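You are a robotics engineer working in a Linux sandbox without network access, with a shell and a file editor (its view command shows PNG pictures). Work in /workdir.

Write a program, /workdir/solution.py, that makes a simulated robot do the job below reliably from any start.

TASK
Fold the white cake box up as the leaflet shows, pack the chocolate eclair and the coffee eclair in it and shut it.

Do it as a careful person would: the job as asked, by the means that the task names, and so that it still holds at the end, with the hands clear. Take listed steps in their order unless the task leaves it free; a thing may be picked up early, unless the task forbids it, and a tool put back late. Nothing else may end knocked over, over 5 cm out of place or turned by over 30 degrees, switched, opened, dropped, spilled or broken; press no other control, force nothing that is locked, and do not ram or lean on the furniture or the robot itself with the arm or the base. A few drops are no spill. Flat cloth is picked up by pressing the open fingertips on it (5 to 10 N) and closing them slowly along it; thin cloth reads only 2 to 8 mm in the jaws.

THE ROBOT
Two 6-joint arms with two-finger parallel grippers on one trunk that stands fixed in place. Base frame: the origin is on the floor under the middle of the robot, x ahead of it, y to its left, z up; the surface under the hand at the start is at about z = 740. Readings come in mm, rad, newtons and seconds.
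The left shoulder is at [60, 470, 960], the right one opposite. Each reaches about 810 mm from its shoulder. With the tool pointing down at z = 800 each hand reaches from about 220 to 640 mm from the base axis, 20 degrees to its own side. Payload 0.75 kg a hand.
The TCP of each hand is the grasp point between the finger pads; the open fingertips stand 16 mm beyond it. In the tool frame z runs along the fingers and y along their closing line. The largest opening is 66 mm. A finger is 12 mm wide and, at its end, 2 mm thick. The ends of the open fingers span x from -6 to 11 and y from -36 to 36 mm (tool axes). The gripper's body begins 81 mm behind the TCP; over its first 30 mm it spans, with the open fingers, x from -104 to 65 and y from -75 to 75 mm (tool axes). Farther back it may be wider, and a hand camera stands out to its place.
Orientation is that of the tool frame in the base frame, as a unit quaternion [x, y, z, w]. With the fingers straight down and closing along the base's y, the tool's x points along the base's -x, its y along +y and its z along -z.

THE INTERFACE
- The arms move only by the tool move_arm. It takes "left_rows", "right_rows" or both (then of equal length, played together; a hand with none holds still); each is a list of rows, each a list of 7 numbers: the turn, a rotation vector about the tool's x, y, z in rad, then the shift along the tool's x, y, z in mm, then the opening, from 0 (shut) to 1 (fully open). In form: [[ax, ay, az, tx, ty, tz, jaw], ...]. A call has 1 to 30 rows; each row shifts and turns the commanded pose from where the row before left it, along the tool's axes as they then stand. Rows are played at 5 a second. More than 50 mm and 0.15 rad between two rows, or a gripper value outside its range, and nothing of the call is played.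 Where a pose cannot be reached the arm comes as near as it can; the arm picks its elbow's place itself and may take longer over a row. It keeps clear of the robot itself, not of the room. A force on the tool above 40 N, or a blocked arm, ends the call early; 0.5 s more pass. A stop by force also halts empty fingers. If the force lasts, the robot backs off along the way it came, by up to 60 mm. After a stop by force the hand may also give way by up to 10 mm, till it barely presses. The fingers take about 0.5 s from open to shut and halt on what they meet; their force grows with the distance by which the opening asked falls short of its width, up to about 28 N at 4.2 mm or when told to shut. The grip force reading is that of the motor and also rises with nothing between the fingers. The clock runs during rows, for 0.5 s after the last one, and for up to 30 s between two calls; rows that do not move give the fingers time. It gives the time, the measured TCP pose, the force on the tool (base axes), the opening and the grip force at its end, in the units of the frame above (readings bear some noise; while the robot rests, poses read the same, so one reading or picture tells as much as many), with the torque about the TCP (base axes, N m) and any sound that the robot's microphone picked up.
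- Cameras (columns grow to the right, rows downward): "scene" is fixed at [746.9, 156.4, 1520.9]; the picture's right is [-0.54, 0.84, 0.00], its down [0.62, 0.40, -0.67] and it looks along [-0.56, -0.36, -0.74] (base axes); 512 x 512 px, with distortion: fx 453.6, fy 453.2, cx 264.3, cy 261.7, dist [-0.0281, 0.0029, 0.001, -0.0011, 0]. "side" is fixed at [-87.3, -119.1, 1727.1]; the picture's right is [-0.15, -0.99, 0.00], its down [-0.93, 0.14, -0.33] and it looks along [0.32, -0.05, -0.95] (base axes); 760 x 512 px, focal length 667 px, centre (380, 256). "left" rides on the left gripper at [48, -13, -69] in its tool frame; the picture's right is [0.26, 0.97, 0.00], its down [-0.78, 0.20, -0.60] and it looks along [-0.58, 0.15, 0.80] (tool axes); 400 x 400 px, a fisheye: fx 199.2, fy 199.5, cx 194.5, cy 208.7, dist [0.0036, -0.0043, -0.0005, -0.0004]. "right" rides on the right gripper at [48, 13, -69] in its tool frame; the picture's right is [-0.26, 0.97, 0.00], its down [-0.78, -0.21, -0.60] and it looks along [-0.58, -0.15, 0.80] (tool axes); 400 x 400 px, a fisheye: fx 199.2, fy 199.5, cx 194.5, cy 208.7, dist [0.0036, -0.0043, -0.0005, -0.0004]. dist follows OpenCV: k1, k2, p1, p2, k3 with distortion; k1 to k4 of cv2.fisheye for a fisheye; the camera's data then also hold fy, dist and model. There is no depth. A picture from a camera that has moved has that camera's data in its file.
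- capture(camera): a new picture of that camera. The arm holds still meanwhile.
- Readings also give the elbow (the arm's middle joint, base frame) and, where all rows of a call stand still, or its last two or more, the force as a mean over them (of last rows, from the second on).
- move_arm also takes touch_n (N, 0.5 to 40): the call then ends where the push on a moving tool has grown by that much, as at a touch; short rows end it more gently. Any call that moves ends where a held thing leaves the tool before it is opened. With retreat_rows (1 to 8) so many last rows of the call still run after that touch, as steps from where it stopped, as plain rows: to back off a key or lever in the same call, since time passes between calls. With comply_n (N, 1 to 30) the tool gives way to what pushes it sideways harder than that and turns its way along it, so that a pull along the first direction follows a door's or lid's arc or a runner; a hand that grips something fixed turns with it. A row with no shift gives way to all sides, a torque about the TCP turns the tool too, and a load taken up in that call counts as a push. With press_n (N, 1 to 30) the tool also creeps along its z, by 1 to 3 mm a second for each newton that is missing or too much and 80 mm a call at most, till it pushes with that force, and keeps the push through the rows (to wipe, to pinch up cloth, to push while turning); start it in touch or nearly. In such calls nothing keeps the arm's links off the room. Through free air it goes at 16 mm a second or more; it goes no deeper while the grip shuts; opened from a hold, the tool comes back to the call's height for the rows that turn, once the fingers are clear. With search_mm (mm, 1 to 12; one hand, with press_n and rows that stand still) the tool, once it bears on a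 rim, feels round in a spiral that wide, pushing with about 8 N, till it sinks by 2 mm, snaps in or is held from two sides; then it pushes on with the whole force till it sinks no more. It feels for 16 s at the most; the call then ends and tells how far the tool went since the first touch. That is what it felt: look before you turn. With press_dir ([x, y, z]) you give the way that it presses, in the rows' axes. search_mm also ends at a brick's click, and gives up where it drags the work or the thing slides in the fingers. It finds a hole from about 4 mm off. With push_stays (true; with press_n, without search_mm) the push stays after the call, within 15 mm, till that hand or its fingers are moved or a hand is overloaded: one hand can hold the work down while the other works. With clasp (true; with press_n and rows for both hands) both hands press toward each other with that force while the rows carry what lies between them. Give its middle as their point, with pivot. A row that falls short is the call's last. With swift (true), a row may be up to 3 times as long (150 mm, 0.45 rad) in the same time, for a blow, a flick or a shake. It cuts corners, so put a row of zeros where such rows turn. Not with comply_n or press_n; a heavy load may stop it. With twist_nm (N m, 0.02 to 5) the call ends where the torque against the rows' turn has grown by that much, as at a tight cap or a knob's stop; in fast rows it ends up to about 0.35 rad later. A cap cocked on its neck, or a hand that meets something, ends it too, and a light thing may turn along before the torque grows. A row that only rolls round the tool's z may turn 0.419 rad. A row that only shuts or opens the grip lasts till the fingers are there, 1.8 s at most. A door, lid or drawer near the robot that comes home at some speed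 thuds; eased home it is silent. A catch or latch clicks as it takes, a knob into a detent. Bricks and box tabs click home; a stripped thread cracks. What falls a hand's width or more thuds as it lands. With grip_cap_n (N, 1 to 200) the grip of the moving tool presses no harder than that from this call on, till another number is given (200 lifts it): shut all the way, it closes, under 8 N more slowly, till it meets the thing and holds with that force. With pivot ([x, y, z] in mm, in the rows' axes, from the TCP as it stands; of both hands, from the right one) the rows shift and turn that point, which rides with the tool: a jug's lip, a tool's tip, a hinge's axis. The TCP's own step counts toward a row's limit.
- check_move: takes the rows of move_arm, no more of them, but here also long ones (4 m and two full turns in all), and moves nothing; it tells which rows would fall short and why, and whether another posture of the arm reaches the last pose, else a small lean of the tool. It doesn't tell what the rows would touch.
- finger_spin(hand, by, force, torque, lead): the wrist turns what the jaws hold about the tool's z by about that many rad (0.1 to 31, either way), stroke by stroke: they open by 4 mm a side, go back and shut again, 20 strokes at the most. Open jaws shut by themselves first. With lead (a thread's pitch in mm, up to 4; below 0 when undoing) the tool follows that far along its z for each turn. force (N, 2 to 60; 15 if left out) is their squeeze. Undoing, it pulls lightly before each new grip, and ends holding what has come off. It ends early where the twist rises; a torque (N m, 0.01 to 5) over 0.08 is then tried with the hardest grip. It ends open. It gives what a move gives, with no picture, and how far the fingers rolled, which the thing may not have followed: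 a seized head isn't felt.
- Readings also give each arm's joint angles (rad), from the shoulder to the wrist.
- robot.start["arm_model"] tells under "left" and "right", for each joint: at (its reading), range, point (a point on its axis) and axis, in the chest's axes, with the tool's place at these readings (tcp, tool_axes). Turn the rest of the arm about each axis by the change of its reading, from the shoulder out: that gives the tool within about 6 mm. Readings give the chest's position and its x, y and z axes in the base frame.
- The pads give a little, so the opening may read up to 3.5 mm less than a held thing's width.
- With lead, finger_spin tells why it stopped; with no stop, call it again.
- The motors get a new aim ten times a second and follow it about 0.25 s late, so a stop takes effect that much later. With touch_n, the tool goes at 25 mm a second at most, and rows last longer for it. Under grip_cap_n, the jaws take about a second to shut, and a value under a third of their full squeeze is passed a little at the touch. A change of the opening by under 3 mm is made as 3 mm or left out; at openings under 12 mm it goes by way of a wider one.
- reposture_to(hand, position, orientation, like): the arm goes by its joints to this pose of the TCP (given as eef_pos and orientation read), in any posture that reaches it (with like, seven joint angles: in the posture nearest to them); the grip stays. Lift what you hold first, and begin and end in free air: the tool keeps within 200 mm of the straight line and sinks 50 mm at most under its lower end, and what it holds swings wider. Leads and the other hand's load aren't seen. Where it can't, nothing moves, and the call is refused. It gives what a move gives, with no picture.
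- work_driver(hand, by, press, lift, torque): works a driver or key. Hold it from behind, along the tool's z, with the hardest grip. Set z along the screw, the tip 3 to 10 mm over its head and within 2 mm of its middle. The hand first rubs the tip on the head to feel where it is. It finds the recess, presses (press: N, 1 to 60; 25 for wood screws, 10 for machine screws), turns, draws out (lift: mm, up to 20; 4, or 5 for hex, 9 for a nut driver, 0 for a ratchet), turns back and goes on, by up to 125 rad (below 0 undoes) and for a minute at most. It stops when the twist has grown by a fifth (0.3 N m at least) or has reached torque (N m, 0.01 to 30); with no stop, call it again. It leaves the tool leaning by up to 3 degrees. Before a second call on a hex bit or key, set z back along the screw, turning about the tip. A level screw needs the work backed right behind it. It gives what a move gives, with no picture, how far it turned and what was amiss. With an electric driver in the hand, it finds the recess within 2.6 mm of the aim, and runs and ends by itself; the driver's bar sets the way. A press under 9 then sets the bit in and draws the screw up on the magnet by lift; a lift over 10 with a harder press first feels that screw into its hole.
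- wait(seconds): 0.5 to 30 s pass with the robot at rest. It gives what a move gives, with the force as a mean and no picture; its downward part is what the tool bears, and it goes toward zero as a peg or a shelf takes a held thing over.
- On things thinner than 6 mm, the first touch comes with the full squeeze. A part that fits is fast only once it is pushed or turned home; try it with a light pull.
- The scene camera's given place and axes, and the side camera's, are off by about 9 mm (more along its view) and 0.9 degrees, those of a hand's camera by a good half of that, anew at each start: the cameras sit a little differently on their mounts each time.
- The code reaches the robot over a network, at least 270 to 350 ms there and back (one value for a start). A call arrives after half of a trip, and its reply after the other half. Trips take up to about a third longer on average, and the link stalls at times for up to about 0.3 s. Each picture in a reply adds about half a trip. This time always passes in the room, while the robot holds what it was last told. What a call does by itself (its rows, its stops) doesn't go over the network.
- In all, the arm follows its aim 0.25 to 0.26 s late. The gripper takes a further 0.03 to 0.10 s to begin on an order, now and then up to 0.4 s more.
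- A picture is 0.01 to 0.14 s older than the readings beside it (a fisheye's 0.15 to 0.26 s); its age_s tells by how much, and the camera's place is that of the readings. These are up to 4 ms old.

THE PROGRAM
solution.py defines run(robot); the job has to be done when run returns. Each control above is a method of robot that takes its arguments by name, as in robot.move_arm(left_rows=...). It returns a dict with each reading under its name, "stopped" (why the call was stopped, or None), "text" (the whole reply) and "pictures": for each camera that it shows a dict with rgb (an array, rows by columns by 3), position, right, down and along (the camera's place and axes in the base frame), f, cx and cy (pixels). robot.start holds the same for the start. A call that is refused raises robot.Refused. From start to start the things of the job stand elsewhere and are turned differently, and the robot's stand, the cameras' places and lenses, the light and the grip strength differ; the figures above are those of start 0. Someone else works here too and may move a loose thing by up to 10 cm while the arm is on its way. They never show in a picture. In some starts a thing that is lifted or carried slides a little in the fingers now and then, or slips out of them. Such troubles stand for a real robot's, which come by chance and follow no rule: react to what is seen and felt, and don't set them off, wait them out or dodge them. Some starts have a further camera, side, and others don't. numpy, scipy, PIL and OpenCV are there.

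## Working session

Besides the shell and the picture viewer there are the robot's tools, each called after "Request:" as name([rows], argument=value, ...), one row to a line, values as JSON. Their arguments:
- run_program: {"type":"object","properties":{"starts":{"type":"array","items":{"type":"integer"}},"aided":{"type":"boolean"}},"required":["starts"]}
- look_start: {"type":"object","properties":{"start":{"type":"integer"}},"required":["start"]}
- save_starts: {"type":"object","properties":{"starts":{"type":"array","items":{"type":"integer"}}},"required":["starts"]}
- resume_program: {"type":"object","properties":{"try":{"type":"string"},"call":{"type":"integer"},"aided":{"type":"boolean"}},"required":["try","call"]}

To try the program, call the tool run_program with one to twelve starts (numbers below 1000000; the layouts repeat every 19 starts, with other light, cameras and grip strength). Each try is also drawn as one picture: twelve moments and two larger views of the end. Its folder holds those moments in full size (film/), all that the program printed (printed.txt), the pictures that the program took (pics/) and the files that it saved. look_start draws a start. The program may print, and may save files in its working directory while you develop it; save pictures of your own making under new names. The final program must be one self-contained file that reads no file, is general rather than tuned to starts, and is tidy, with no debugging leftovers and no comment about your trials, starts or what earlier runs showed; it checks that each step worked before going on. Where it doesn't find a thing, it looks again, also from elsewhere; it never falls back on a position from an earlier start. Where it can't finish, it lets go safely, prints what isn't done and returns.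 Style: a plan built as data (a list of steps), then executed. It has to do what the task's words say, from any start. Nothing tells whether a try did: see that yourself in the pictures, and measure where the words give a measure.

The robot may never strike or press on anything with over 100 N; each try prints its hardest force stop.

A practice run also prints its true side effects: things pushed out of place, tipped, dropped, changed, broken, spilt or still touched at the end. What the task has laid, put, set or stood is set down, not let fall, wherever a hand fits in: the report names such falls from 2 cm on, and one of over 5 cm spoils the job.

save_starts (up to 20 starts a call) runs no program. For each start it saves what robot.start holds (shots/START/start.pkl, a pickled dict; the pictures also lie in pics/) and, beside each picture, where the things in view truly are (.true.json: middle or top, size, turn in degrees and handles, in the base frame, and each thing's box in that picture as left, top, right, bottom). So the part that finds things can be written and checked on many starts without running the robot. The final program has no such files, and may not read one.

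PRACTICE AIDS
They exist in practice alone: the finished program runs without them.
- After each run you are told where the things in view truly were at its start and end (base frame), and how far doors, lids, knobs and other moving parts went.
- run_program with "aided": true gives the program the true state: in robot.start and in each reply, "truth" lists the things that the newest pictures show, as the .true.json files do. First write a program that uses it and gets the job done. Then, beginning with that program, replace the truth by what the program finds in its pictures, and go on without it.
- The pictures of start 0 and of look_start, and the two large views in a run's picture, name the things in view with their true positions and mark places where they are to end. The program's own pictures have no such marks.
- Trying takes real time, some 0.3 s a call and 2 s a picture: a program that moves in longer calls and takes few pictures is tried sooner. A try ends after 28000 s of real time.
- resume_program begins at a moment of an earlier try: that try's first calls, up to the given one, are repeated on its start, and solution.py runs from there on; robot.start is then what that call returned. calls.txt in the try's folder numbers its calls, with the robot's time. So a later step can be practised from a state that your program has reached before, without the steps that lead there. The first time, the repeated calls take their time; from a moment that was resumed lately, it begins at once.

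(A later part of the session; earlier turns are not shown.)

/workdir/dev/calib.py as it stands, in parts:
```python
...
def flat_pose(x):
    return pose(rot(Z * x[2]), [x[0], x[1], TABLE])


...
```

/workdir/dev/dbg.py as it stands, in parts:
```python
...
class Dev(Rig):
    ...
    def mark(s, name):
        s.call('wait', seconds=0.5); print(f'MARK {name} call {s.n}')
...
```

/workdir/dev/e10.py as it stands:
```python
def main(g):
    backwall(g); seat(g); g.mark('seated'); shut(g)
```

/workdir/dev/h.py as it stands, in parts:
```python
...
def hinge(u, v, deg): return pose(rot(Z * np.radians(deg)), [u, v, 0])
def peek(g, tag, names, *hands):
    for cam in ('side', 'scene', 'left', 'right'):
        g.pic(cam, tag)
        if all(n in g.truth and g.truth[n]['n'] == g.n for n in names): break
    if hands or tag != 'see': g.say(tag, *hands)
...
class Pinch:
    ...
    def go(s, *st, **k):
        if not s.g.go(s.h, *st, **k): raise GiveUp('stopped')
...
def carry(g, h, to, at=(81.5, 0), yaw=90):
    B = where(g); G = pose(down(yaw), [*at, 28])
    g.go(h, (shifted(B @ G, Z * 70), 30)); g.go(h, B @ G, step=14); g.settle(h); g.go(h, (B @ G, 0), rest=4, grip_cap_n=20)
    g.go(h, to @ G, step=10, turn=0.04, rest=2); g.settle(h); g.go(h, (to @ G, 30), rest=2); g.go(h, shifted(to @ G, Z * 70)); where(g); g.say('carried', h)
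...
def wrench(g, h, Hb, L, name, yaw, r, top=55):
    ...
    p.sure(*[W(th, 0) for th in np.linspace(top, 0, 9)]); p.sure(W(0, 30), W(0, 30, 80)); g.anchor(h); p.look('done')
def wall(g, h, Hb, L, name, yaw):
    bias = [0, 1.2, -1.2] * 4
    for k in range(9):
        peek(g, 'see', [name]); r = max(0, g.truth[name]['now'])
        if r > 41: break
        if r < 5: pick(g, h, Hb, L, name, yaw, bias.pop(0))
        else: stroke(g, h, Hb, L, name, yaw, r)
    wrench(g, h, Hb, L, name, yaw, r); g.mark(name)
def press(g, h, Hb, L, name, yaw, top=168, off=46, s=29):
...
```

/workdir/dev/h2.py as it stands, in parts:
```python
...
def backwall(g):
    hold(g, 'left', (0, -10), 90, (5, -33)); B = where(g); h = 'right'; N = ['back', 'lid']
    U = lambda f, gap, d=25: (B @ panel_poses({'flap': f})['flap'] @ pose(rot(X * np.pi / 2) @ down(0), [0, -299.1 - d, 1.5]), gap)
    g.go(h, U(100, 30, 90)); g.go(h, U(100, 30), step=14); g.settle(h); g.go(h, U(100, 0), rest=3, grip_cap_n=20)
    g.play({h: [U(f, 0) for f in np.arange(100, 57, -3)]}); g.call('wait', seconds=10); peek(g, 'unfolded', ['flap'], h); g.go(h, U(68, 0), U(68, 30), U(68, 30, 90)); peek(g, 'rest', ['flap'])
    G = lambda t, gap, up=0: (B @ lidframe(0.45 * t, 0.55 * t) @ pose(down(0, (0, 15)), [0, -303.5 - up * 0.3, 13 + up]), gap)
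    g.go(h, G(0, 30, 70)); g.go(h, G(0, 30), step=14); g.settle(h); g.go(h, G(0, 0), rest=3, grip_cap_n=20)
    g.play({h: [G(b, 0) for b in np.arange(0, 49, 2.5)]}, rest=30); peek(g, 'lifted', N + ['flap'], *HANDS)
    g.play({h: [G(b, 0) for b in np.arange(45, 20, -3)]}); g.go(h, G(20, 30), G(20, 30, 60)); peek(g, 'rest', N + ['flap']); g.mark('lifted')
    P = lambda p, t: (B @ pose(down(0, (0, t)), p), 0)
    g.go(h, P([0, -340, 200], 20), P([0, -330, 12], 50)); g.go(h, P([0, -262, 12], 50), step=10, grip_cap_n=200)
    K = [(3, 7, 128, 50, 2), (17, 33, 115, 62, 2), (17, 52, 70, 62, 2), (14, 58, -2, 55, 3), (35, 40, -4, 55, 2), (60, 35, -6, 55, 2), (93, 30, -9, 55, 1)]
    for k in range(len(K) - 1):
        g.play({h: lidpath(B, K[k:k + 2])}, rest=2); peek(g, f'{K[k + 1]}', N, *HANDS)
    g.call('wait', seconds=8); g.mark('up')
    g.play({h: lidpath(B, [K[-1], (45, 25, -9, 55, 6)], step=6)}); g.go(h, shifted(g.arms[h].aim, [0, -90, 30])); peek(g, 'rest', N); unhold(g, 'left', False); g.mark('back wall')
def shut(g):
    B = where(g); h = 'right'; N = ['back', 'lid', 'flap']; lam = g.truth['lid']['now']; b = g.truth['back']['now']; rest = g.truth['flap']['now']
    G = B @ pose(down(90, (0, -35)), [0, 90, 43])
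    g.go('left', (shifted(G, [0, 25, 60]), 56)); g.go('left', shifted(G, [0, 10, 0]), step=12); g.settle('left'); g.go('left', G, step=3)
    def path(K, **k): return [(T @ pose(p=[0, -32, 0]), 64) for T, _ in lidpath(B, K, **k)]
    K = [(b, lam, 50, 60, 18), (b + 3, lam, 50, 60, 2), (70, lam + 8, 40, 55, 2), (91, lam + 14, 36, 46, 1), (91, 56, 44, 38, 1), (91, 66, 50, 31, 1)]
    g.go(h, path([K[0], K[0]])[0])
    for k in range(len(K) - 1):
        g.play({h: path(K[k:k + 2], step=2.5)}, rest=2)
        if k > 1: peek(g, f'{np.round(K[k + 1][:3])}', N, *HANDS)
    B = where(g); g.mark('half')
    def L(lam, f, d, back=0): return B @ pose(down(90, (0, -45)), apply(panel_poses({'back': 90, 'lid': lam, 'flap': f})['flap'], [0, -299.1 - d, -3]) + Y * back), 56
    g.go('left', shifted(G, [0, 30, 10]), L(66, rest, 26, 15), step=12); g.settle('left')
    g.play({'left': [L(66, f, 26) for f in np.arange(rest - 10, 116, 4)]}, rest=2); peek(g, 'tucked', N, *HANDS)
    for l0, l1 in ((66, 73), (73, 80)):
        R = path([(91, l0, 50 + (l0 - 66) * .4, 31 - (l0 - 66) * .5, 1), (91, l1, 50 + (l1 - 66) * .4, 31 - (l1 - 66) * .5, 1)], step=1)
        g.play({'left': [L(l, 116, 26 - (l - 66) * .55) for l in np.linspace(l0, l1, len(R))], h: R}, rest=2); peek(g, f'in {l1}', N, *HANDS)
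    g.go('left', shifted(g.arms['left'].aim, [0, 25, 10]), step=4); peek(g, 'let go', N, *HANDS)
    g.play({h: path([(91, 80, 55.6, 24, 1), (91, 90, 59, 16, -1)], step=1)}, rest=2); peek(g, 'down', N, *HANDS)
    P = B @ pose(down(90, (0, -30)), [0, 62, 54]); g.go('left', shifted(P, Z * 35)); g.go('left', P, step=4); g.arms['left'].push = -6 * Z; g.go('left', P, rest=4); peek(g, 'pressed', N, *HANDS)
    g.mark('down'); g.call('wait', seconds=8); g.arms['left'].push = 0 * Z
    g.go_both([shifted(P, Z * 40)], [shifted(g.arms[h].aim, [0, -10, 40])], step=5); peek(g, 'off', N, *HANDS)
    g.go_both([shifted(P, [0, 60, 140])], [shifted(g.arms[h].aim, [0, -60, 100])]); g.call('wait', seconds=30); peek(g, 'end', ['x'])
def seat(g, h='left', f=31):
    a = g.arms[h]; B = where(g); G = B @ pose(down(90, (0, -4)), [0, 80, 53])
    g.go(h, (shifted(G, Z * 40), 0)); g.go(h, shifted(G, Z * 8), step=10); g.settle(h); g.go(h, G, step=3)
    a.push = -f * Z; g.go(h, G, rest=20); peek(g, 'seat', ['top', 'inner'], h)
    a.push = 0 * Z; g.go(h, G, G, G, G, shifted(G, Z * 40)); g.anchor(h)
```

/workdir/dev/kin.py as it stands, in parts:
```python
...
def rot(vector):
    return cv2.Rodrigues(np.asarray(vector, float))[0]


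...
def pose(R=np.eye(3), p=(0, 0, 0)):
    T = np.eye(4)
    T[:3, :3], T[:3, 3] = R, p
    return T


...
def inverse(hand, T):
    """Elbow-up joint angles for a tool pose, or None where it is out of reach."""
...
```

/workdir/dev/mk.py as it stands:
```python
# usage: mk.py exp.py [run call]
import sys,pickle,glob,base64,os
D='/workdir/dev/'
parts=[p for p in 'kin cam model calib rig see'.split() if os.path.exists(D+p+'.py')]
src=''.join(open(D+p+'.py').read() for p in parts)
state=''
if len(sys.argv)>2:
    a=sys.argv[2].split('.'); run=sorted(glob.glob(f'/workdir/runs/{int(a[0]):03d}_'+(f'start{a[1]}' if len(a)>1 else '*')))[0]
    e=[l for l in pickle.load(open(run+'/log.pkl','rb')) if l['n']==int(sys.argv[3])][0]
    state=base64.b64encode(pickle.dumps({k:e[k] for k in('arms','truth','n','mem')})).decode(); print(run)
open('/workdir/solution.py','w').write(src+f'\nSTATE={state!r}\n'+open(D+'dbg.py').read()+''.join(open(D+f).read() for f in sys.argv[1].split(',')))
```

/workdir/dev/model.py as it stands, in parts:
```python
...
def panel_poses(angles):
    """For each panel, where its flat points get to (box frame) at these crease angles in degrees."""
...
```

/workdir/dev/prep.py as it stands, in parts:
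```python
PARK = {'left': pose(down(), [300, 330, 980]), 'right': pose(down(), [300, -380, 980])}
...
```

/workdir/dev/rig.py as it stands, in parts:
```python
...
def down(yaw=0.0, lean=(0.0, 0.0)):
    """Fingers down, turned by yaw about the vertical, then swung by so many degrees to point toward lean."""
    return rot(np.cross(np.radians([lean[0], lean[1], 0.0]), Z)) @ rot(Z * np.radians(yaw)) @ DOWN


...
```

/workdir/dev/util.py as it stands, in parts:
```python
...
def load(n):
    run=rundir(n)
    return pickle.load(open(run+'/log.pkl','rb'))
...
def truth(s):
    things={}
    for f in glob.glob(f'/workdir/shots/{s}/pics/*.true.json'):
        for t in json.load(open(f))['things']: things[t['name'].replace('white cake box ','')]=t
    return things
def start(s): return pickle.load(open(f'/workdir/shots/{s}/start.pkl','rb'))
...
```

Request:
resume_program(try="044_start2", call=681, aided=true)

```text
start 2: the program ran to its end; ended at 1725 s after 95 calls; force stops 1, the hardest at 40 N; side effects: none; picture: runs/054_start2/film.png
truly, at the start (base frame, mm): white cake box middle [349.0, -236.0, 741.0], turned -177.0 degrees; chocolate eclair middle [478.0, 201.0, 756.0], turned -105.0 degrees; white cake box inside top [349.0, -238.0, 743.0], turned -177.0 degrees; coffee eclair middle [458.0, 127.0, 756.0], turned -105.0 degrees; white cake box left side middle [455.0, -230.0, 741.0], turned to 0.0 degrees (shut 90.0, open 0.0); white cake box left back ear middle [461.0, -341.0, 741.0], turned to 0.0 degrees (shut 90.0, open 0.0); white cake box back wall middle [355.0, -347.0, 741.0], turned to -0.0 degrees (shut 90.0, open 0.0); white cake box left front ear middle [448.0, -118.0, 741.0], turned to -0.0 degrees (shut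 90.0, open 0.0); cake box leaflet middle [674.0, -267.0, 873.0], turned -89.0 degrees; white cake box front wall middle [343.0, -125.0, 741.0], turned to -0.0 degrees (shut 90.0, open 0.0); small baking tray middle [468.0, 164.0, 745.0], turned -105.0 degrees; white cake box right side middle [243.0, -242.0, 741.0], turned to 0.0 degrees (shut 90.0, open 0.0); white cake box left lid wing middle [457.0, -451.0, 741.0], turned to 0.0 degrees (shut 90.0, open 0.0); white cake box wall top middle [341.0, -97.0, 741.0], turned to -0.0 degrees (shut 90.0, open 0.0); white cake box right back ear middle [249.0, -352.0, 741.0], turned to 0.0 degrees (shut 90.0, open 0.0); white cake box lid middle [361.0, -453.0, 741.0], turned to 0.0 degrees (shut 90.0, open 0.0)
truly, at the end (base frame, mm): white cake box middle [373.0, -124.0, 741.0], turned -176.0 degrees; chocolate eclair middle [478.0, 201.0, 756.0], turned -105.0 degrees; white cake box inside top [374.0, -126.0, 743.0], turned -176.0 degrees; coffee eclair middle [458.0, 127.0, 756.0], turned -105.0 degrees; white cake box lid middle [380.0, -212.0, 857.0], turned to 57.0 degrees (shut 90.0, open 0.0); white cake box lid flap middle [377.0, -168.0, 924.0], turned to 99.9 degrees (shut 90.0, open 0.0); white cake box right lid wing middle [305.0, -199.0, 854.0], turned to 98.8 degrees (shut 90.0, open 0.0); white cake box left lid wing middle [455.0, -188.0, 854.0], turned to 91.0 degrees (shut 90.0, open 0.0); white cake box wall top middle [367.0, -41.0, 791.0], turned to 84.2 degrees (shut 90.0, open 0.0); white cake box back wall middle [381.0, -225.0, 761.0], turned to 52.7 degrees (shut 90.0, open 0.0); white cake box right back ear middle [326.0, -212.0, 766.0], turned to 86.9 degrees (shut 90.0, open 0.0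); white cake box left back ear middle [434.0, -204.0, 766.0], turned to 86.9 degrees (shut 90.0, open 0.0); white cake box front wall middle [367.0, -37.0, 766.0], turned to 89.4 degrees (shut 90.0, open 0.0); white cake box inner wall middle [367.0, -44.0, 767.0], turned to 94.9 degrees (shut 90.0, open 0.0); white cake box right side middle [292.0, -130.0, 766.0], turned to 89.5 degrees (shut 90.0, open 0.0); white cake box left side middle [455.0, -118.0, 766.0], turned to 89.5 degrees (shut 90.0, open 0.0)
truly, parts that move: white cake box left side turns from 90 (shut) to 0 (open) degrees: 0 at the start, 0 to 89.5 on the way, 89.5 at the end; white cake box left back ear turns from 90 (shut) to 0 (open) degrees: 0 at the start, 0 to 90.1 on the way, 86.9 at the end; white cake box back wall turns from 90 (shut) to 0 (open) degrees: -0 at the start, -0.1 to 90.5 on the way, 52.7 at the end; white cake box left front ear turns from 90 (shut) to 0 (open) degrees: -0 at the start, -0 to -0 on the way, -0 at the end; white cake box front wall turns from 90 (shut) to 0 (open) degrees: -0 at the start, -0 to 89.8 on the way, 89.4 at the end; white cake box right side turns from 90 (shut) to 0 (open) degrees: 0 at the start, 0 to 89.5 on the way, 89.5 at the end; white cake box left lid wing turns from 90 (shut) to 0 (open) degrees: 0 at the start, 0 to 91 on the way, 91 at the end; white cake box wall top turns from 90 (shut) to 0 (open) degrees: -0 at the start, -0 to 85.3 on the way, 84.2 at the end
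g0 F -6,-2,6 | back=17 lid=58 | 367,-144,741 1
[717] (35, 40, -4, 55, 2): l 1,-11,4 e 1,-2,1 w51.0 g0 F -0,4,22 r 0,-137,17 e 0,-8,-8 w0.0 g0 F 9,-3,-20 | back=24 far back ear=79 far side=88 inner=103 lid=52 near back ear=79 near side=88 top=76 | 367,-144,741 1
stopped: stopped in row 7 (left hand): the force on the tool passed its limit at 40 N (the readings
[719] (60, 35, -6, 55, 2): l 1,-12,5 e 0,0,0 w51.0 g1 F 6,-11,0 r 3,-130,31 e 0,0,0 w0.0 g0 F -2,-2,4 | back=42 far back ear=84 inner=108 lid=34 near back ear=84 top=71 | 369,-144,741 2
[721] (93, 30, -9, 55, 1): l 2,-11,4 e 1,1,-1 w51.0 g0 F 3,-5,-1 r 0,-96,41 e 0,-5,-3 w0.0 g0 F -2,-5,-4 | back=80 far back ear=89 lid=30 near back ear=89 | 369,-139,742 2
MARK up call 723
[726] rest: | back=39 far back ear=84 lid=29 near back ear=84 | 368,-136,741 2
MARK back wall call 728
   TEXT heard: click, click
[735] seat: l 0,80,50 e 0,-0,-3 w0.0 g25 F 5,-10,32 | back=36 far side=89 inner=95 lid=28 near side=89 top=85 | 368,-136,742 2
MARK seated call 738
[746] [91. 42. 36.]: l -0,90,43 e -0,0,0 w56.0 g0 F -3,5,2 r -2,-85,52 e -2,0,-3 w63.8 g0 F -3,-1,-4 | back=90 far back ear=90 front=89 lid=49 near back ear=90 top=84 | 368,-136,741 3
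[748] [91 56 44]: l 2,91,43 e 2,1,-0 w56.0 g0 F -2,5,2 r -1,-80,52 e -1,-4,-5 w63.5 g0 F -2,-4,-6 | front=90 lid=58 | 370,-135,741 4
[750] [91 66 50]: l 2,91,43 e 2,1,-0 w56.0 g0 F -2,5,3 r 0,-71,53 e 0,-3,-3 w63.5 g0 F -3,-3,-6 | lid=68 | 370,-135,741 4
MARK half call 751
[754] tucked: l 2,70,92 e 2,2,0 w56.0 g0 F -7,10,4 r -4,-69,54 e -0,-0,-2 w63.5 g0 F -0,-1,-3 | flap=108 front=89 lid=66 | 371,-133,741 4
[756] in 73: l 4,74,74 e 4,3,-2 w56.0 g0 F 0,3,2 r -1,-66,50 e -1,-2,-3 w63.5 g0 F -4,-5,5 | flap=116 lid=74 | 373,-131,741 4
[758] in 80: l 2,77,58 e 2,3,-2 w56.0 g0 F -0,3,4 r -0,-65,46 e -0,-4,-3 w63.5 g0 F -8,-7,6 | flap=120 lid=81 | 374,-130,741 5
[760] let go: l 2,99,70 e 0,0,0 w56.0 g0 F 7,-11,-8 r -1,-63,46 e -1,-2,-3 w63.5 g0 F -6,-4,5 | flap=100 | 373,-128,741 5
[762] down: l 2,99,71 e -0,0,1 w56.0 g0 F 7,-9,-7 r -0,-59,40 e -0,-1,-2 w63.5 g0 F -6,-6,8 | far side=90 lid=92 near side=90 | 374,-125,741 4
[766] pressed: l -3,65,46 e -3,3,-8 w56.0 g0 F -1,2,5 r 1,-58,40 e 1,-1,-1 w63.5 g0 F -3,-4,8 |  | 374,-124,741 4
MARK down call 767
[770] off: l -2,62,93 e -2,0,-1 w56.0 g0 F 2,-4,-8 r -2,-69,77 e -1,-1,-4 w63.5 g0 F 8,5,-8 | back=86 far back ear=89 lid=78 near back ear=89 | 374,-124,741 4
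[776] end: | back=53 far back ear=87 lid=57 near back ear=87 | 373,-124,741 4
```

```bash
cd /workdir; head -22 runs/054_start2/printed.txt | cut -c1-250
```

```text
[692] unfolded: r 2,-318,24 e 2,-5,1 w2.0 g20 F -4,-2,2 | far back ear=77 far front ear=90 far side=89 far wing=91 flap=60 front=90 inner=100 near back ear=77 near front ear=90 near side=89 near wing=99 top=79 | 366,-144,741 1
[694] rest: | flap=81 | 366,-144,741 1
[703] lifted: l -1,-11,4 e -1,-2,1 w50.8 g0 F -2,4,24 r -2,-234,149 e -2,3,-2 w2.0 g19 F -7,-3,-2 | back=20 far back ear=78 far side=88 flap=73 lid=30 near back ear=78 near side=88 | 367,-144,741 1
[706] rest: | back=4 flap=81 lid=11 near side=89 | 367,-144,741 1
MARK lifted call 707
[711] (17, 33, 115, 62, 2): l -1,-12,4 e -1,-3,1 w50.8 g0 F 0,2,22 r -0,-212,100 e -0,-2,-1 w0.0 g0 F 6,-4,-9 | back=19 far side=89 lid=32 | 367,-144,741 1
[713] (17, 52, 70, 62, 2): l -1,-12,4 e -1,-3,1 w50.8 g0 F -0,3,22 r 1,-166,80 e 1,-4,0 w0.0 g0 F 2,-4,4 | back=20 flap=82 lid=50 | 367,-144,741 1
[715] (14, 58, -2, 55, 3): l 1,-11,4 e 1,-2,1 w50.8 g0 F -0,2,22 r 1,-140,10 e 1,-2,0 w0.0 g0 F -6,-2,6 | back=17 lid=58 | 367,-144,741 1
[717] (35, 40, -4, 55, 2): l 1,-11,4 e 1,-2,1 w51.0 g0 F -0,4,22 r 0,-137,17 e 0,-8,-8 w0.0 g0 F 9,-3,-20 | back=24 far back ear=79 far side=88 inner=103 lid=52 near back ear=79 near side=88 top=76 | 367,-144,741 1
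stopped: stopped in row 7 (left hand): the force on the tool passed its limit at 40 N (the readings
[719] (60, 35, -6, 55, 2): l 1,-12,5 e 0,0,0 w51.0 g1 F 6,-11,0 r 3,-130,31 e 0,0,0 w0.0 g0 F -2,-2,4 | back=42 far back ear=84 inner=108 lid=34 near back ear=84 top=71 | 369,-144,741 2
[721] (93, 30, -9, 55, 1): l 2,-11,4 e 1,1,-1 w51.0 g0 F 3,-5,-1 r 0,-96,41 e 0,-5,-3 w0.0 g0 F -2,-5,-4 | back=80 far back ear=89 lid=30 near back ear=89 | 369,-139,742 2
MARK up call 723
[726] rest: | back=39 far back ear=84 lid=29 near back ear=84 | 368,-136,741 2
MARK back wall call 728
   TEXT heard: click, click
[735] seat: l 0,80,50 e 0,-0,-3 w0.0 g25 F 5,-10,32 | back=36 far side=89 inner=95 lid=28 near side=89 top=85 | 368,-136,742 2
MARK seated call 738
[746] [91. 42. 36.]: l -0,90,43 e -0,0,0 w56.0 g0 F -3,5,2 r -2,-85,52 e -2,0,-3 w63.8 g0 F -3,-1,-4 | back=90 far back ear=90 front=89 lid=49 near back ear=90 top=84 | 368,-136,741 3
[748] [91 56 44]: l 2,91,43 e 2,1,-0 w56.0 g0 F -2,5,2 r -1,-80,52 e -1,-4,-5 w63.5 g0 F -2,-4,-6 | front=90 lid=58 | 370,-135,741 4
[750] [91 66 50]: l 2,91,43 e 2,1,-0 w56.0 g0 F -2,5,3 r 0,-71,53 e 0,-3,-3 w63.5 g0 F -3,-3,-6 | lid=68 | 370,-135,741 4
MARK half call 751
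```

```bash
cd /workdir
for r in 043 044; do sed -n '/^def main/,$p' runs/${r}_start2/solution.py; done; grep -h "wrench\|closed\|press\|pick\|carried" runs/043_start2/printed.txt runs/044_start2/printed.txt | cut -c1-200
```

```text
def main(g):
    g.go('left', shifted(g.arms['left'].aim, Z * 90)); g.go_both([PARK['left']], [PARK['right']]); g.anchor('left'); g.anchor('right'); g.mark('clicked')
    drag(g, 'right', flat_pose([390, -160, 0]), at=(0, -40), yaw=-90)
    for Hb, name, yaw in [(hinge(0, -299.1, -90), 'flap', 90), (hinge(77.2, -232, 0), 'far wing', 90), (hinge(-77.2, -232, 180), 'near wing', -90)]:
        wall(g, 'right', Hb, 40, name, yaw); press(g, 'right', Hb, 40, name, yaw); g.mark('pressed ' + name)
def main(g):
    carry(g, 'right', flat_pose([400, -160, 0]))
    for Hb, name, yaw in [(hinge(-77.2, -232, 180), 'near wing', -90)]:
        wall(g, 'right', Hb, 40, name, yaw); press(g, 'right', Hb, 40, name, yaw); g.mark('pressed ' + name)
    carry(g, 'right', flat_pose([360, -130, 0])); g.go('right', PARK['right']); g.anchor('right'); peek(g, 'end', ['x']); g.mark('wings')
[416] pick w50/54: r -2,-308,8 e -2,4,-2 w49.0 g8 F -12,0,23 | flap=26 | 383,-154,741 2
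[459] r64 closed: r 0,-299,11 e 0,-1,0 w1.7 g32 F 8,0,-1 | flap=90 | 378,-135,742 6
[462] wrench: r 1,-284,11 e 1,1,-1 w1.7 g32 F -5,-3,4 | flap=142 lid=3 | 379,-129,741 6
[475] press: r -3,-268,4 e -3,-6,-2 w15.9 g0 F 6,0,1 | flap=167 | 373,-137,742 7
[479] pressed: r -1,-287,78 e 0,0,0 w65.5 g0 F 2,-0,-3 | flap=100 | 374,-130,742 7
MARK pressed flap call 480
[491] pick w49/54: r 83,-235,6 e -8,-3,-4 w37.1 g0 F 0,1,13 |  | 373,-129,742 6
[503] pick w53/54: r 82,-234,7 e -6,-2,-3 w42.3 g0 F -0,0,11 |  | 370,-126,742 4
[513] pick w47/54: r 85,-234,6 e -6,-2,-4 w35.4 g0 F -0,-1,6 | far wing=1 | 368,-124,742 3
[524] pick w48/54: r 85,-234,6 e -6,-2,-4 w37.4 g1 F -0,1,12 | far wing=2 | 366,-122,742 2
[535] pick w53/54: r 81,-233,6 e -8,-1,-4 w40.0 g0 F -3,-1,10 | far wing=2 | 362,-119,742 0
[546] pick w46/54: r 87,-235,7 e -5,-3,-2 w45.5 g5 F 4,2,12 | far wing=24 | 357,-116,742 -2
[577] r31 closed: r 79,-230,19 e 3,2,8 w6.1 g27 F -2,-1,14 | far wing=74 | 339,-110,742 -6
[580] wrench: r 61,-231,12 e -1,1,-0 w1.7 g32 F 2,0,6 | far wing=144 | 339,-112,742 -5
[593] press: r 39,-235,5 e -1,-3,-1 w18.0 g0 F -2,-1,4 | far wing=167 | 333,-115,742 -5
[597] pressed: r 61,-234,77 e 0,0,0 w66.1 g0 F 2,0,-3 | far wing=100 | 332,-115,742 -5
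MARK pressed far wing call 598
[608] carried: r 81,-2,98 e -0,0,-0 w30.2 g0 F -0,0,-7 | far back ear=77 far front ear=90 far side=89 far wing=100 flap=100 front=90 inner=99 near back ear=77 near front ear=90 near side=89 top=80 | 4
[621] pick: r -90,-231,11 e -1,1,-0 w46.1 g10 F 2,0,23 | inner=100 near wing=33 | 406,-168,742 0
[645] r44 closed: r -64,-231,20 e 11,1,9 w2.0 g32 F -4,-1,22 | near wing=85 | 420,-161,742 4
[648] wrench: r -61,-232,11 e 0,-0,-2 w2.0 g32 F -7,-1,5 | far wing=91 near wing=144 | 411,-166,741 3
[661] press: r -45,-233,5 e -5,-1,-1 w17.7 g0 F 6,0,6 | near wing=165 top=79 | 411,-164,742 3
[665] pressed: r -63,-233,79 e 0,0,0 w66.1 g0 F 3,0,-2 | near wing=99 | 418,-163,742 3
MARK pressed near wing call 666
[674] carried: r 80,-0,97 e -2,-1,-1 w30.2 g0 F 0,-1,-8 |  | 366,-142,742 1
```

```bash
cd /workdir; python3 - <<'E'
s=open('dev/h2.py').read()
a=s.index("    U = lambda f, gap, d=25"); b=s.index("    g.go(h, G(0, 30, 70)); g.go(h, G(0, 30), step=14)")
s=s[:a]+'''    for u in (40, -40):
        E = lambda v, z: (B @ pose(down(0, (0, 25)), [u, v, z]), 0)
        g.go(h, E(-120, 90)); g.go(h, E(-120, 20), step=14); g.go(h, E(-66, 20), step=5, rest=20); g.go(h, E(-120, 20), step=8); g.go(h, E(-120, 90)); peek(g, 'ear', ['far back ear', 'near back ear'])
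    f = g.truth['flap']['now']
    G = lambda t, gap, up=0: (B @ panel_poses({'back': 0.45 * t, 'lid': 0.55 * t, 'flap': f})['flap'] @ pose(rot(X * np.pi / 2) @ down(0), [0, -299.1 - 14 - up, 1.5]), gap)
'''+s[b:]
s=s.replace("K = [(3, 7, 128, 50, 2), (17, 33, 115, 62, 2), (17, 52, 70, 62, 2), (14, 58, -2, 55, 3), (35, 40, -4, 55, 2), (60, 35, -6, 55, 2), (93, 30, -9, 55, 1)]","K = [(3, 7, 128, 50, 2), (25, 25, 115, 62, 2), (45, 28, 70, 62, 2), (70, 28, 40, 60, 2), (92, 32, 30, 55, 1)]")
s=s.replace("(45, 25, -9, 55, 6)], step=6)","(45, 15, 40, 58, 6)], step=6)")
s=s.replace("for f in np.arange(rest - 10, 116, 4)]","for f in np.arange(rest - 10, 111, 4)]").replace("L(l, 116, 26 - (l - 66) * .55)","L(l, 108 - (l - 66) * .5, 26 - (l - 66) * .55)")
open('dev/h2.py','w').write(s)
s=open('dev/h.py').read()
s=s.replace("def wall(g, h, Hb, L, name, yaw):","def wall(g, h, Hb, L, name, yaw, top=55):").replace("wrench(g, h, Hb, L, name, yaw, r); g.mark","wrench(g, h, Hb, L, name, yaw, r, top); g.mark")
open('dev/h.py','w').write(s)
open('dev/e10.py','w').write('''def main(g):
    seat(g); g.go('left', PARK['left'])
    for Hb, name, yaw, x in [(hinge(77.2, -232, 0), 'far wing', 90, 380), (hinge(-77.2, -232, 180), 'near wing', -90, 400)]:
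        carry(g, 'right', flat_pose([x, -160, 0])); wall(g, 'right', Hb, 40, name, yaw, 25); press(g, 'right', Hb, 40, name, yaw); g.mark('pressed ' + name)
    carry(g, 'right', flat_pose([370, -150, 0])); wall(g, 'right', hinge(0, -299.1, -90), 40, 'flap', 90, 12)
    carry(g, 'right', flat_pose([355, -130, 0])); g.mark('lid ready')
    backwall(g); shut(g)
''')
E
python3 dev/mk.py prep.py,h.py,h2.py,e10.py 43 396
```

```text
/workdir/runs/043_start2
```

Request:
resume_program(try="043_start2", call=396, aided=true)

```text
start 2: the program ran to its end; ended at 995 s after 63 calls; force stops 2, the hardest at 42 N; side effects: none; picture: runs/055_start2/film.png
truly, at the start (base frame, mm): white cake box middle [349.0, -236.0, 741.0], turned -177.0 degrees; chocolate eclair middle [478.0, 201.0, 756.0], turned -105.0 degrees; white cake box inside top [349.0, -238.0, 743.0], turned -177.0 degrees; coffee eclair middle [458.0, 127.0, 756.0], turned -105.0 degrees; white cake box left side middle [455.0, -230.0, 741.0], turned to 0.0 degrees (shut 90.0, open 0.0); white cake box left back ear middle [461.0, -341.0, 741.0], turned to 0.0 degrees (shut 90.0, open 0.0); white cake box back wall middle [355.0, -347.0, 741.0], turned to -0.0 degrees (shut 90.0, open 0.0); white cake box left front ear middle [448.0, -118.0, 741.0], turned to -0.0 degrees (shut 90.0, open 0.0); cake box leaflet middle [674.0, -267.0, 873.0], turned -89.0 degrees; white cake box front wall middle [343.0, -125.0, 741.0], turned to -0.0 degrees (shut 90.0, open 0.0); small baking tray middle [468.0, 164.0, 745.0], turned -105.0 degrees; white cake box right side middle [243.0, -242.0, 741.0], turned to 0.0 degrees (shut 90.0, open 0.0); white cake box left lid wing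 middle [457.0, -451.0, 741.0], turned to 0.0 degrees (shut 90.0, open 0.0); white cake box wall top middle [341.0, -97.0, 741.0], turned to -0.0 degrees (shut 90.0, open 0.0); white cake box right back ear middle [249.0, -352.0, 741.0], turned to 0.0 degrees (shut 90.0, open 0.0); white cake box lid middle [361.0, -453.0, 741.0], turned to 0.0 degrees (shut 90.0, open 0.0)
truly, at the end (base frame, mm): white cake box middle [385.0, -161.0, 742.0], turned 173.0 degrees; chocolate eclair middle [478.0, 201.0, 756.0], turned -105.0 degrees; white cake box inside top [385.0, -162.0, 743.0], turned 173.0 degrees; coffee eclair middle [458.0, 127.0, 756.0], turned -105.0 degrees; white cake box left lid wing middle [452.0, -391.0, 751.0], turned to 30.9 degrees (shut 90.0, open 0.0); white cake box lid middle [360.0, -377.0, 741.0], turned to 0.0 degrees (shut 90.0, open 0.0); white cake box lid flap middle [348.0, -477.0, 742.0], turned to 0.5 degrees (shut 90.0, open 0.0); white cake box left back ear middle [429.0, -256.0, 766.0], turned to 77.1 degrees (shut 90.0, open 0.0); white cake box back wall middle [372.0, -271.0, 742.0], turned to -0.0 degrees (shut 90.0, open 0.0); white cake box right lid wing middle [264.0, -369.0, 742.0], turned to 0.7 degrees (shut 90.0, open 0.0); white cake box right back ear middle [320.0, -243.0, 766.0], turned to 77.4 degrees (shut 90.0, open 0.0); white cake box left side middle [466.0, -170.0, 766.0], turned to 89.4 degrees (shut 90.0, open 0.0); cake box leaflet middle [674.0, -267.0, 873.0], turned -89.0 degrees; white cake box right side middle [303.0, -151.0, 766.0], turned to 88.9 degrees (shut 90.0, open 0.0); white cake box left front ear middle [447.0, -84.0, 766.0], turned to 89.6 degrees (shut 90.0, open 0.0); white cake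 box inner wall middle [394.0, -82.0, 767.0], turned to 96.5 degrees (shut 90.0, open 0.0)
truly, parts that move: white cake box left side turns from 90 (shut) to 0 (open) degrees: 0 at the start, 0 to 89.5 on the way, 89.4 at the end; white cake box left back ear turns from 90 (shut) to 0 (open) degrees: 0 at the start, 0 to 77.1 on the way, 77.1 at the end; white cake box back wall turns from 90 (shut) to 0 (open) degrees: -0 at the start, -0.1 to -0 on the way, -0 at the end; white cake box left front ear turns from 90 (shut) to 0 (open) degrees: -0 at the start, -0 to 89.6 on the way, 89.6 at the end; white cake box front wall turns from 90 (shut) to 0 (open) degrees: -0 at the start, -0 to 89.5 on the way, 89.5 at the end; white cake box right side turns from 90 (shut) to 0 (open) degrees: 0 at the start, 0 to 89 on the way, 88.9 at the end; white cake box left lid wing turns from 90 (shut) to 0 (open) degrees: 0 at the start, 0 to 57.7 on the way, 30.9 at the end; white cake box wall top turns from 90 (shut) to 0 (open) degrees: -0 at the start, -0 to 82.8 on the way, 82.6 at the end
stopped: stopped in row 7 (left hand): the force on the tool passed its limit at 40 N (the readings
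[404] seat: l -1,80,52 e 0,0,0 w0.0 g0 F -8,16,-0 | far back ear=77 far front ear=90 far side=89 front=90 inner=96 near back ear=78 near front ear=90 near side=89 top=83 | 352,-151,742 6
[417] carried: r 82,-0,98 e 1,-0,-0 w30.2 g0 F -1,-0,-7 | far side=90 | 387,-170,742 0
[425] slid: r 80,-232,0 e -2,0,-2 w65.5 g1 F 2,-1,9 |  | 386,-169,742 -1
[427] pick: r 80,-234,9 e -9,-2,-3 w37.1 g0 F -6,-0,19 |  | 390,-168,742 -2
[436] slid: r 79,-233,-0 e -3,-1,-3 w66.1 g0 F 9,1,8 |  | 387,-165,742 -3
stopped: stopped in row 14 (right hand): the force on the tool passed its limit at 42 N (the readin
[438] pick: r 80,-236,12 e 0,0,0 w61.5 g0 F -3,-0,0 | far wing=10 near wing=1 | 391,-165,742 -3
[448] r10 w46/45: r 89,-234,9 e -4,-2,-3 w32.2 g0 F 3,1,3 | far wing=14 | 388,-163,742 -5
[458] r14 w39/42: r 88,-234,15 e -0,-2,0 w37.1 g10 F -2,-1,16 | far side=89 far wing=58 near back ear=77 | 386,-161,742 -7
   TEXT right hand out of reach, approached as far as the arm can: row 7 (row 7: the arm can't take that pose from this posture; short by 3.0 mm and 0.035 rad)
GIVEUP short
```

```bash
cd /workdir; cat > /tmp/a.py <<'E'
exec(open('/workdir/dev/util.py').read())
L=load(55)
for l in L[-4:]:
    if l['kind']!='move': continue
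    a=l['arms']['right']; print(l['n'],np.degrees(a['q']),np.degrees(inverse('right',a['command'])) if inverse('right',a['command']) is not None else None,a['command'][:3,3],a['command'][:3,2])
print(L[-1]['text'][:600])
m=start(2)['arm_model']['right']
for j in m['joints'] if isinstance(m,dict) and 'joints' in m else m: print(j)
E
python3 /tmp/a.py
```

```text
456 [  22.57   25.32  139.69 -148.91   27.5    77.01] [  22.52   25.72  140.34 -149.43   26.65   75.94] [ 423.26 -368.7   758.41] [ 0.63  0.02 -0.77]
457 [  22.57   25.21  139.69 -148.91   27.5    77.01] [  22.52   25.72  140.34 -149.43   26.65   75.94] [ 423.26 -368.7   758.41] [ 0.63  0.02 -0.77]
459 [  19.02   21.6   131.89 -103.19    9.4    25.5 ] [ 12.86  28.12 105.67  -6.    43.4  -74.54] [ 473.82 -390.27  789.78] [ 0.07 -0.06 -1.  ]
time_s: 994.4
left_eef_pos: [307.5, 316.6, 998.7]
left_orientation: [-0.022, 0.998, -0.05, 0.008]
left_wrist_force: [0.0, 0.3, 0.5]
left_ft_torque: [-0.02, 0.02, -0.03]
left_grip_width: 0.0
left_finger_force: 0.0
left_joint angles: [0.503, -0.241, 0.0, 2.04, 0.082, 1.279, 0.524]
left_elbow: [48.0, 477.0, 1266.1]
right_eef_pos: [443.4, -371.4, 776.0]
right_orientation: [0.709, -0.655, 0.189, -0.178]
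right_wrist_force: [-0.3, 0.9, -4.1]
right_ft_torque: [-0.22, -0.15, -0.04]
right_grip_width: 54.5
right_finger_force: 0.0
right_joint angles: [0.332, 0.377, 0.0, 2.302, -1.801, 0.164, 0.445]
right_
at
range
point
axis
slides
tcp
tool_axes
```

```bash
cd /workdir; for r in 029 043 044 048 053 054 055; do d=$(ls -d runs/${r}_*); python3 - "$d" <<'E'
import os,sys,pickle,glob
d=sys.argv[1]; L=pickle.load(open(d+'/log.pkl','rb'))
fs=sorted((os.path.getmtime(f),f) for f in glob.glob(d+'/*')+glob.glob(d+'/pics/*'))
print(d,'real',round(fs[-1][0]-fs[0][0]),'sim',round(L[-1]['r']['time_s']-L[0]['r']['time_s']),'calls',len(L),'pics',sum(l['kind']=='pic' for l in L), fs[0][1].split('/')[-1], fs[-1][1].split('/')[-1])
E
done; ls -la --time-style=full-iso runs | tail -12 | cut -c30-; df -h /workdir | tail -1; python3 - <<'E'
import cv2,numpy as np,glob
ims=[cv2.resize(cv2.imread(glob.glob(f'/workdir/shots/{i}/pics/*scene.png')[0]),(312,312),interpolation=cv2.INTER_AREA) for i in range(19)]
for i,m in enumerate(ims): cv2.putText(m,str(i),(3,16),0,0.6,(0,255,0),2)
ims.append(ims[0]*0); cv2.imwrite('/workdir/v/m.png',np.vstack([np.hstack(ims[i:i+5]) for i in range(0,20,5)]))
E
```

```text
runs/029_start2 real 1798410538 sim 270 calls 117 pics 26 calls.txt film
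runs/043_start2 real 1798417207 sim 449 calls 209 pics 43 calls.txt film
runs/044_start2 real 1798418061 sim 179 calls 83 pics 19 calls.txt film
runs/048_start2 real 1798420017 sim 150 calls 71 pics 26 calls.txt film
runs/053_start2 real 1798421123 sim 56 calls 31 pics 14 calls.txt film
runs/054_start2 real 1798421609 sim 235 calls 95 pics 30 calls.txt film
runs/055_start2 real 1798421895 sim 125 calls 63 pics 10 calls.txt film
6 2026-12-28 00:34:21.448486259 +0000 044_start2
6 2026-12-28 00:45:21.164456631 +0000 045_start2
6 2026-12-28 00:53:13.824435405 +0000 046_start2
6 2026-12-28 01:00:34.556415612 +0000 047_start2
6 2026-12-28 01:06:56.848398444 +0000 048_start2
6 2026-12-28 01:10:44.652388213 +0000 049_start2
6 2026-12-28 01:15:25.440375603 +0000 050_start2
6 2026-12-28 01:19:07.180365645 +0000 051_start2
6 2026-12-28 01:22:12.812357309 +0000 052_start2
6 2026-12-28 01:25:23.304348754 +0000 053_start2
6 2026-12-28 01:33:29.376326925 +0000 054_start2
6 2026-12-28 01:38:15.148314091 +0000 055_start2
/dev/vda        252G  2.7G   79G   4% /
```

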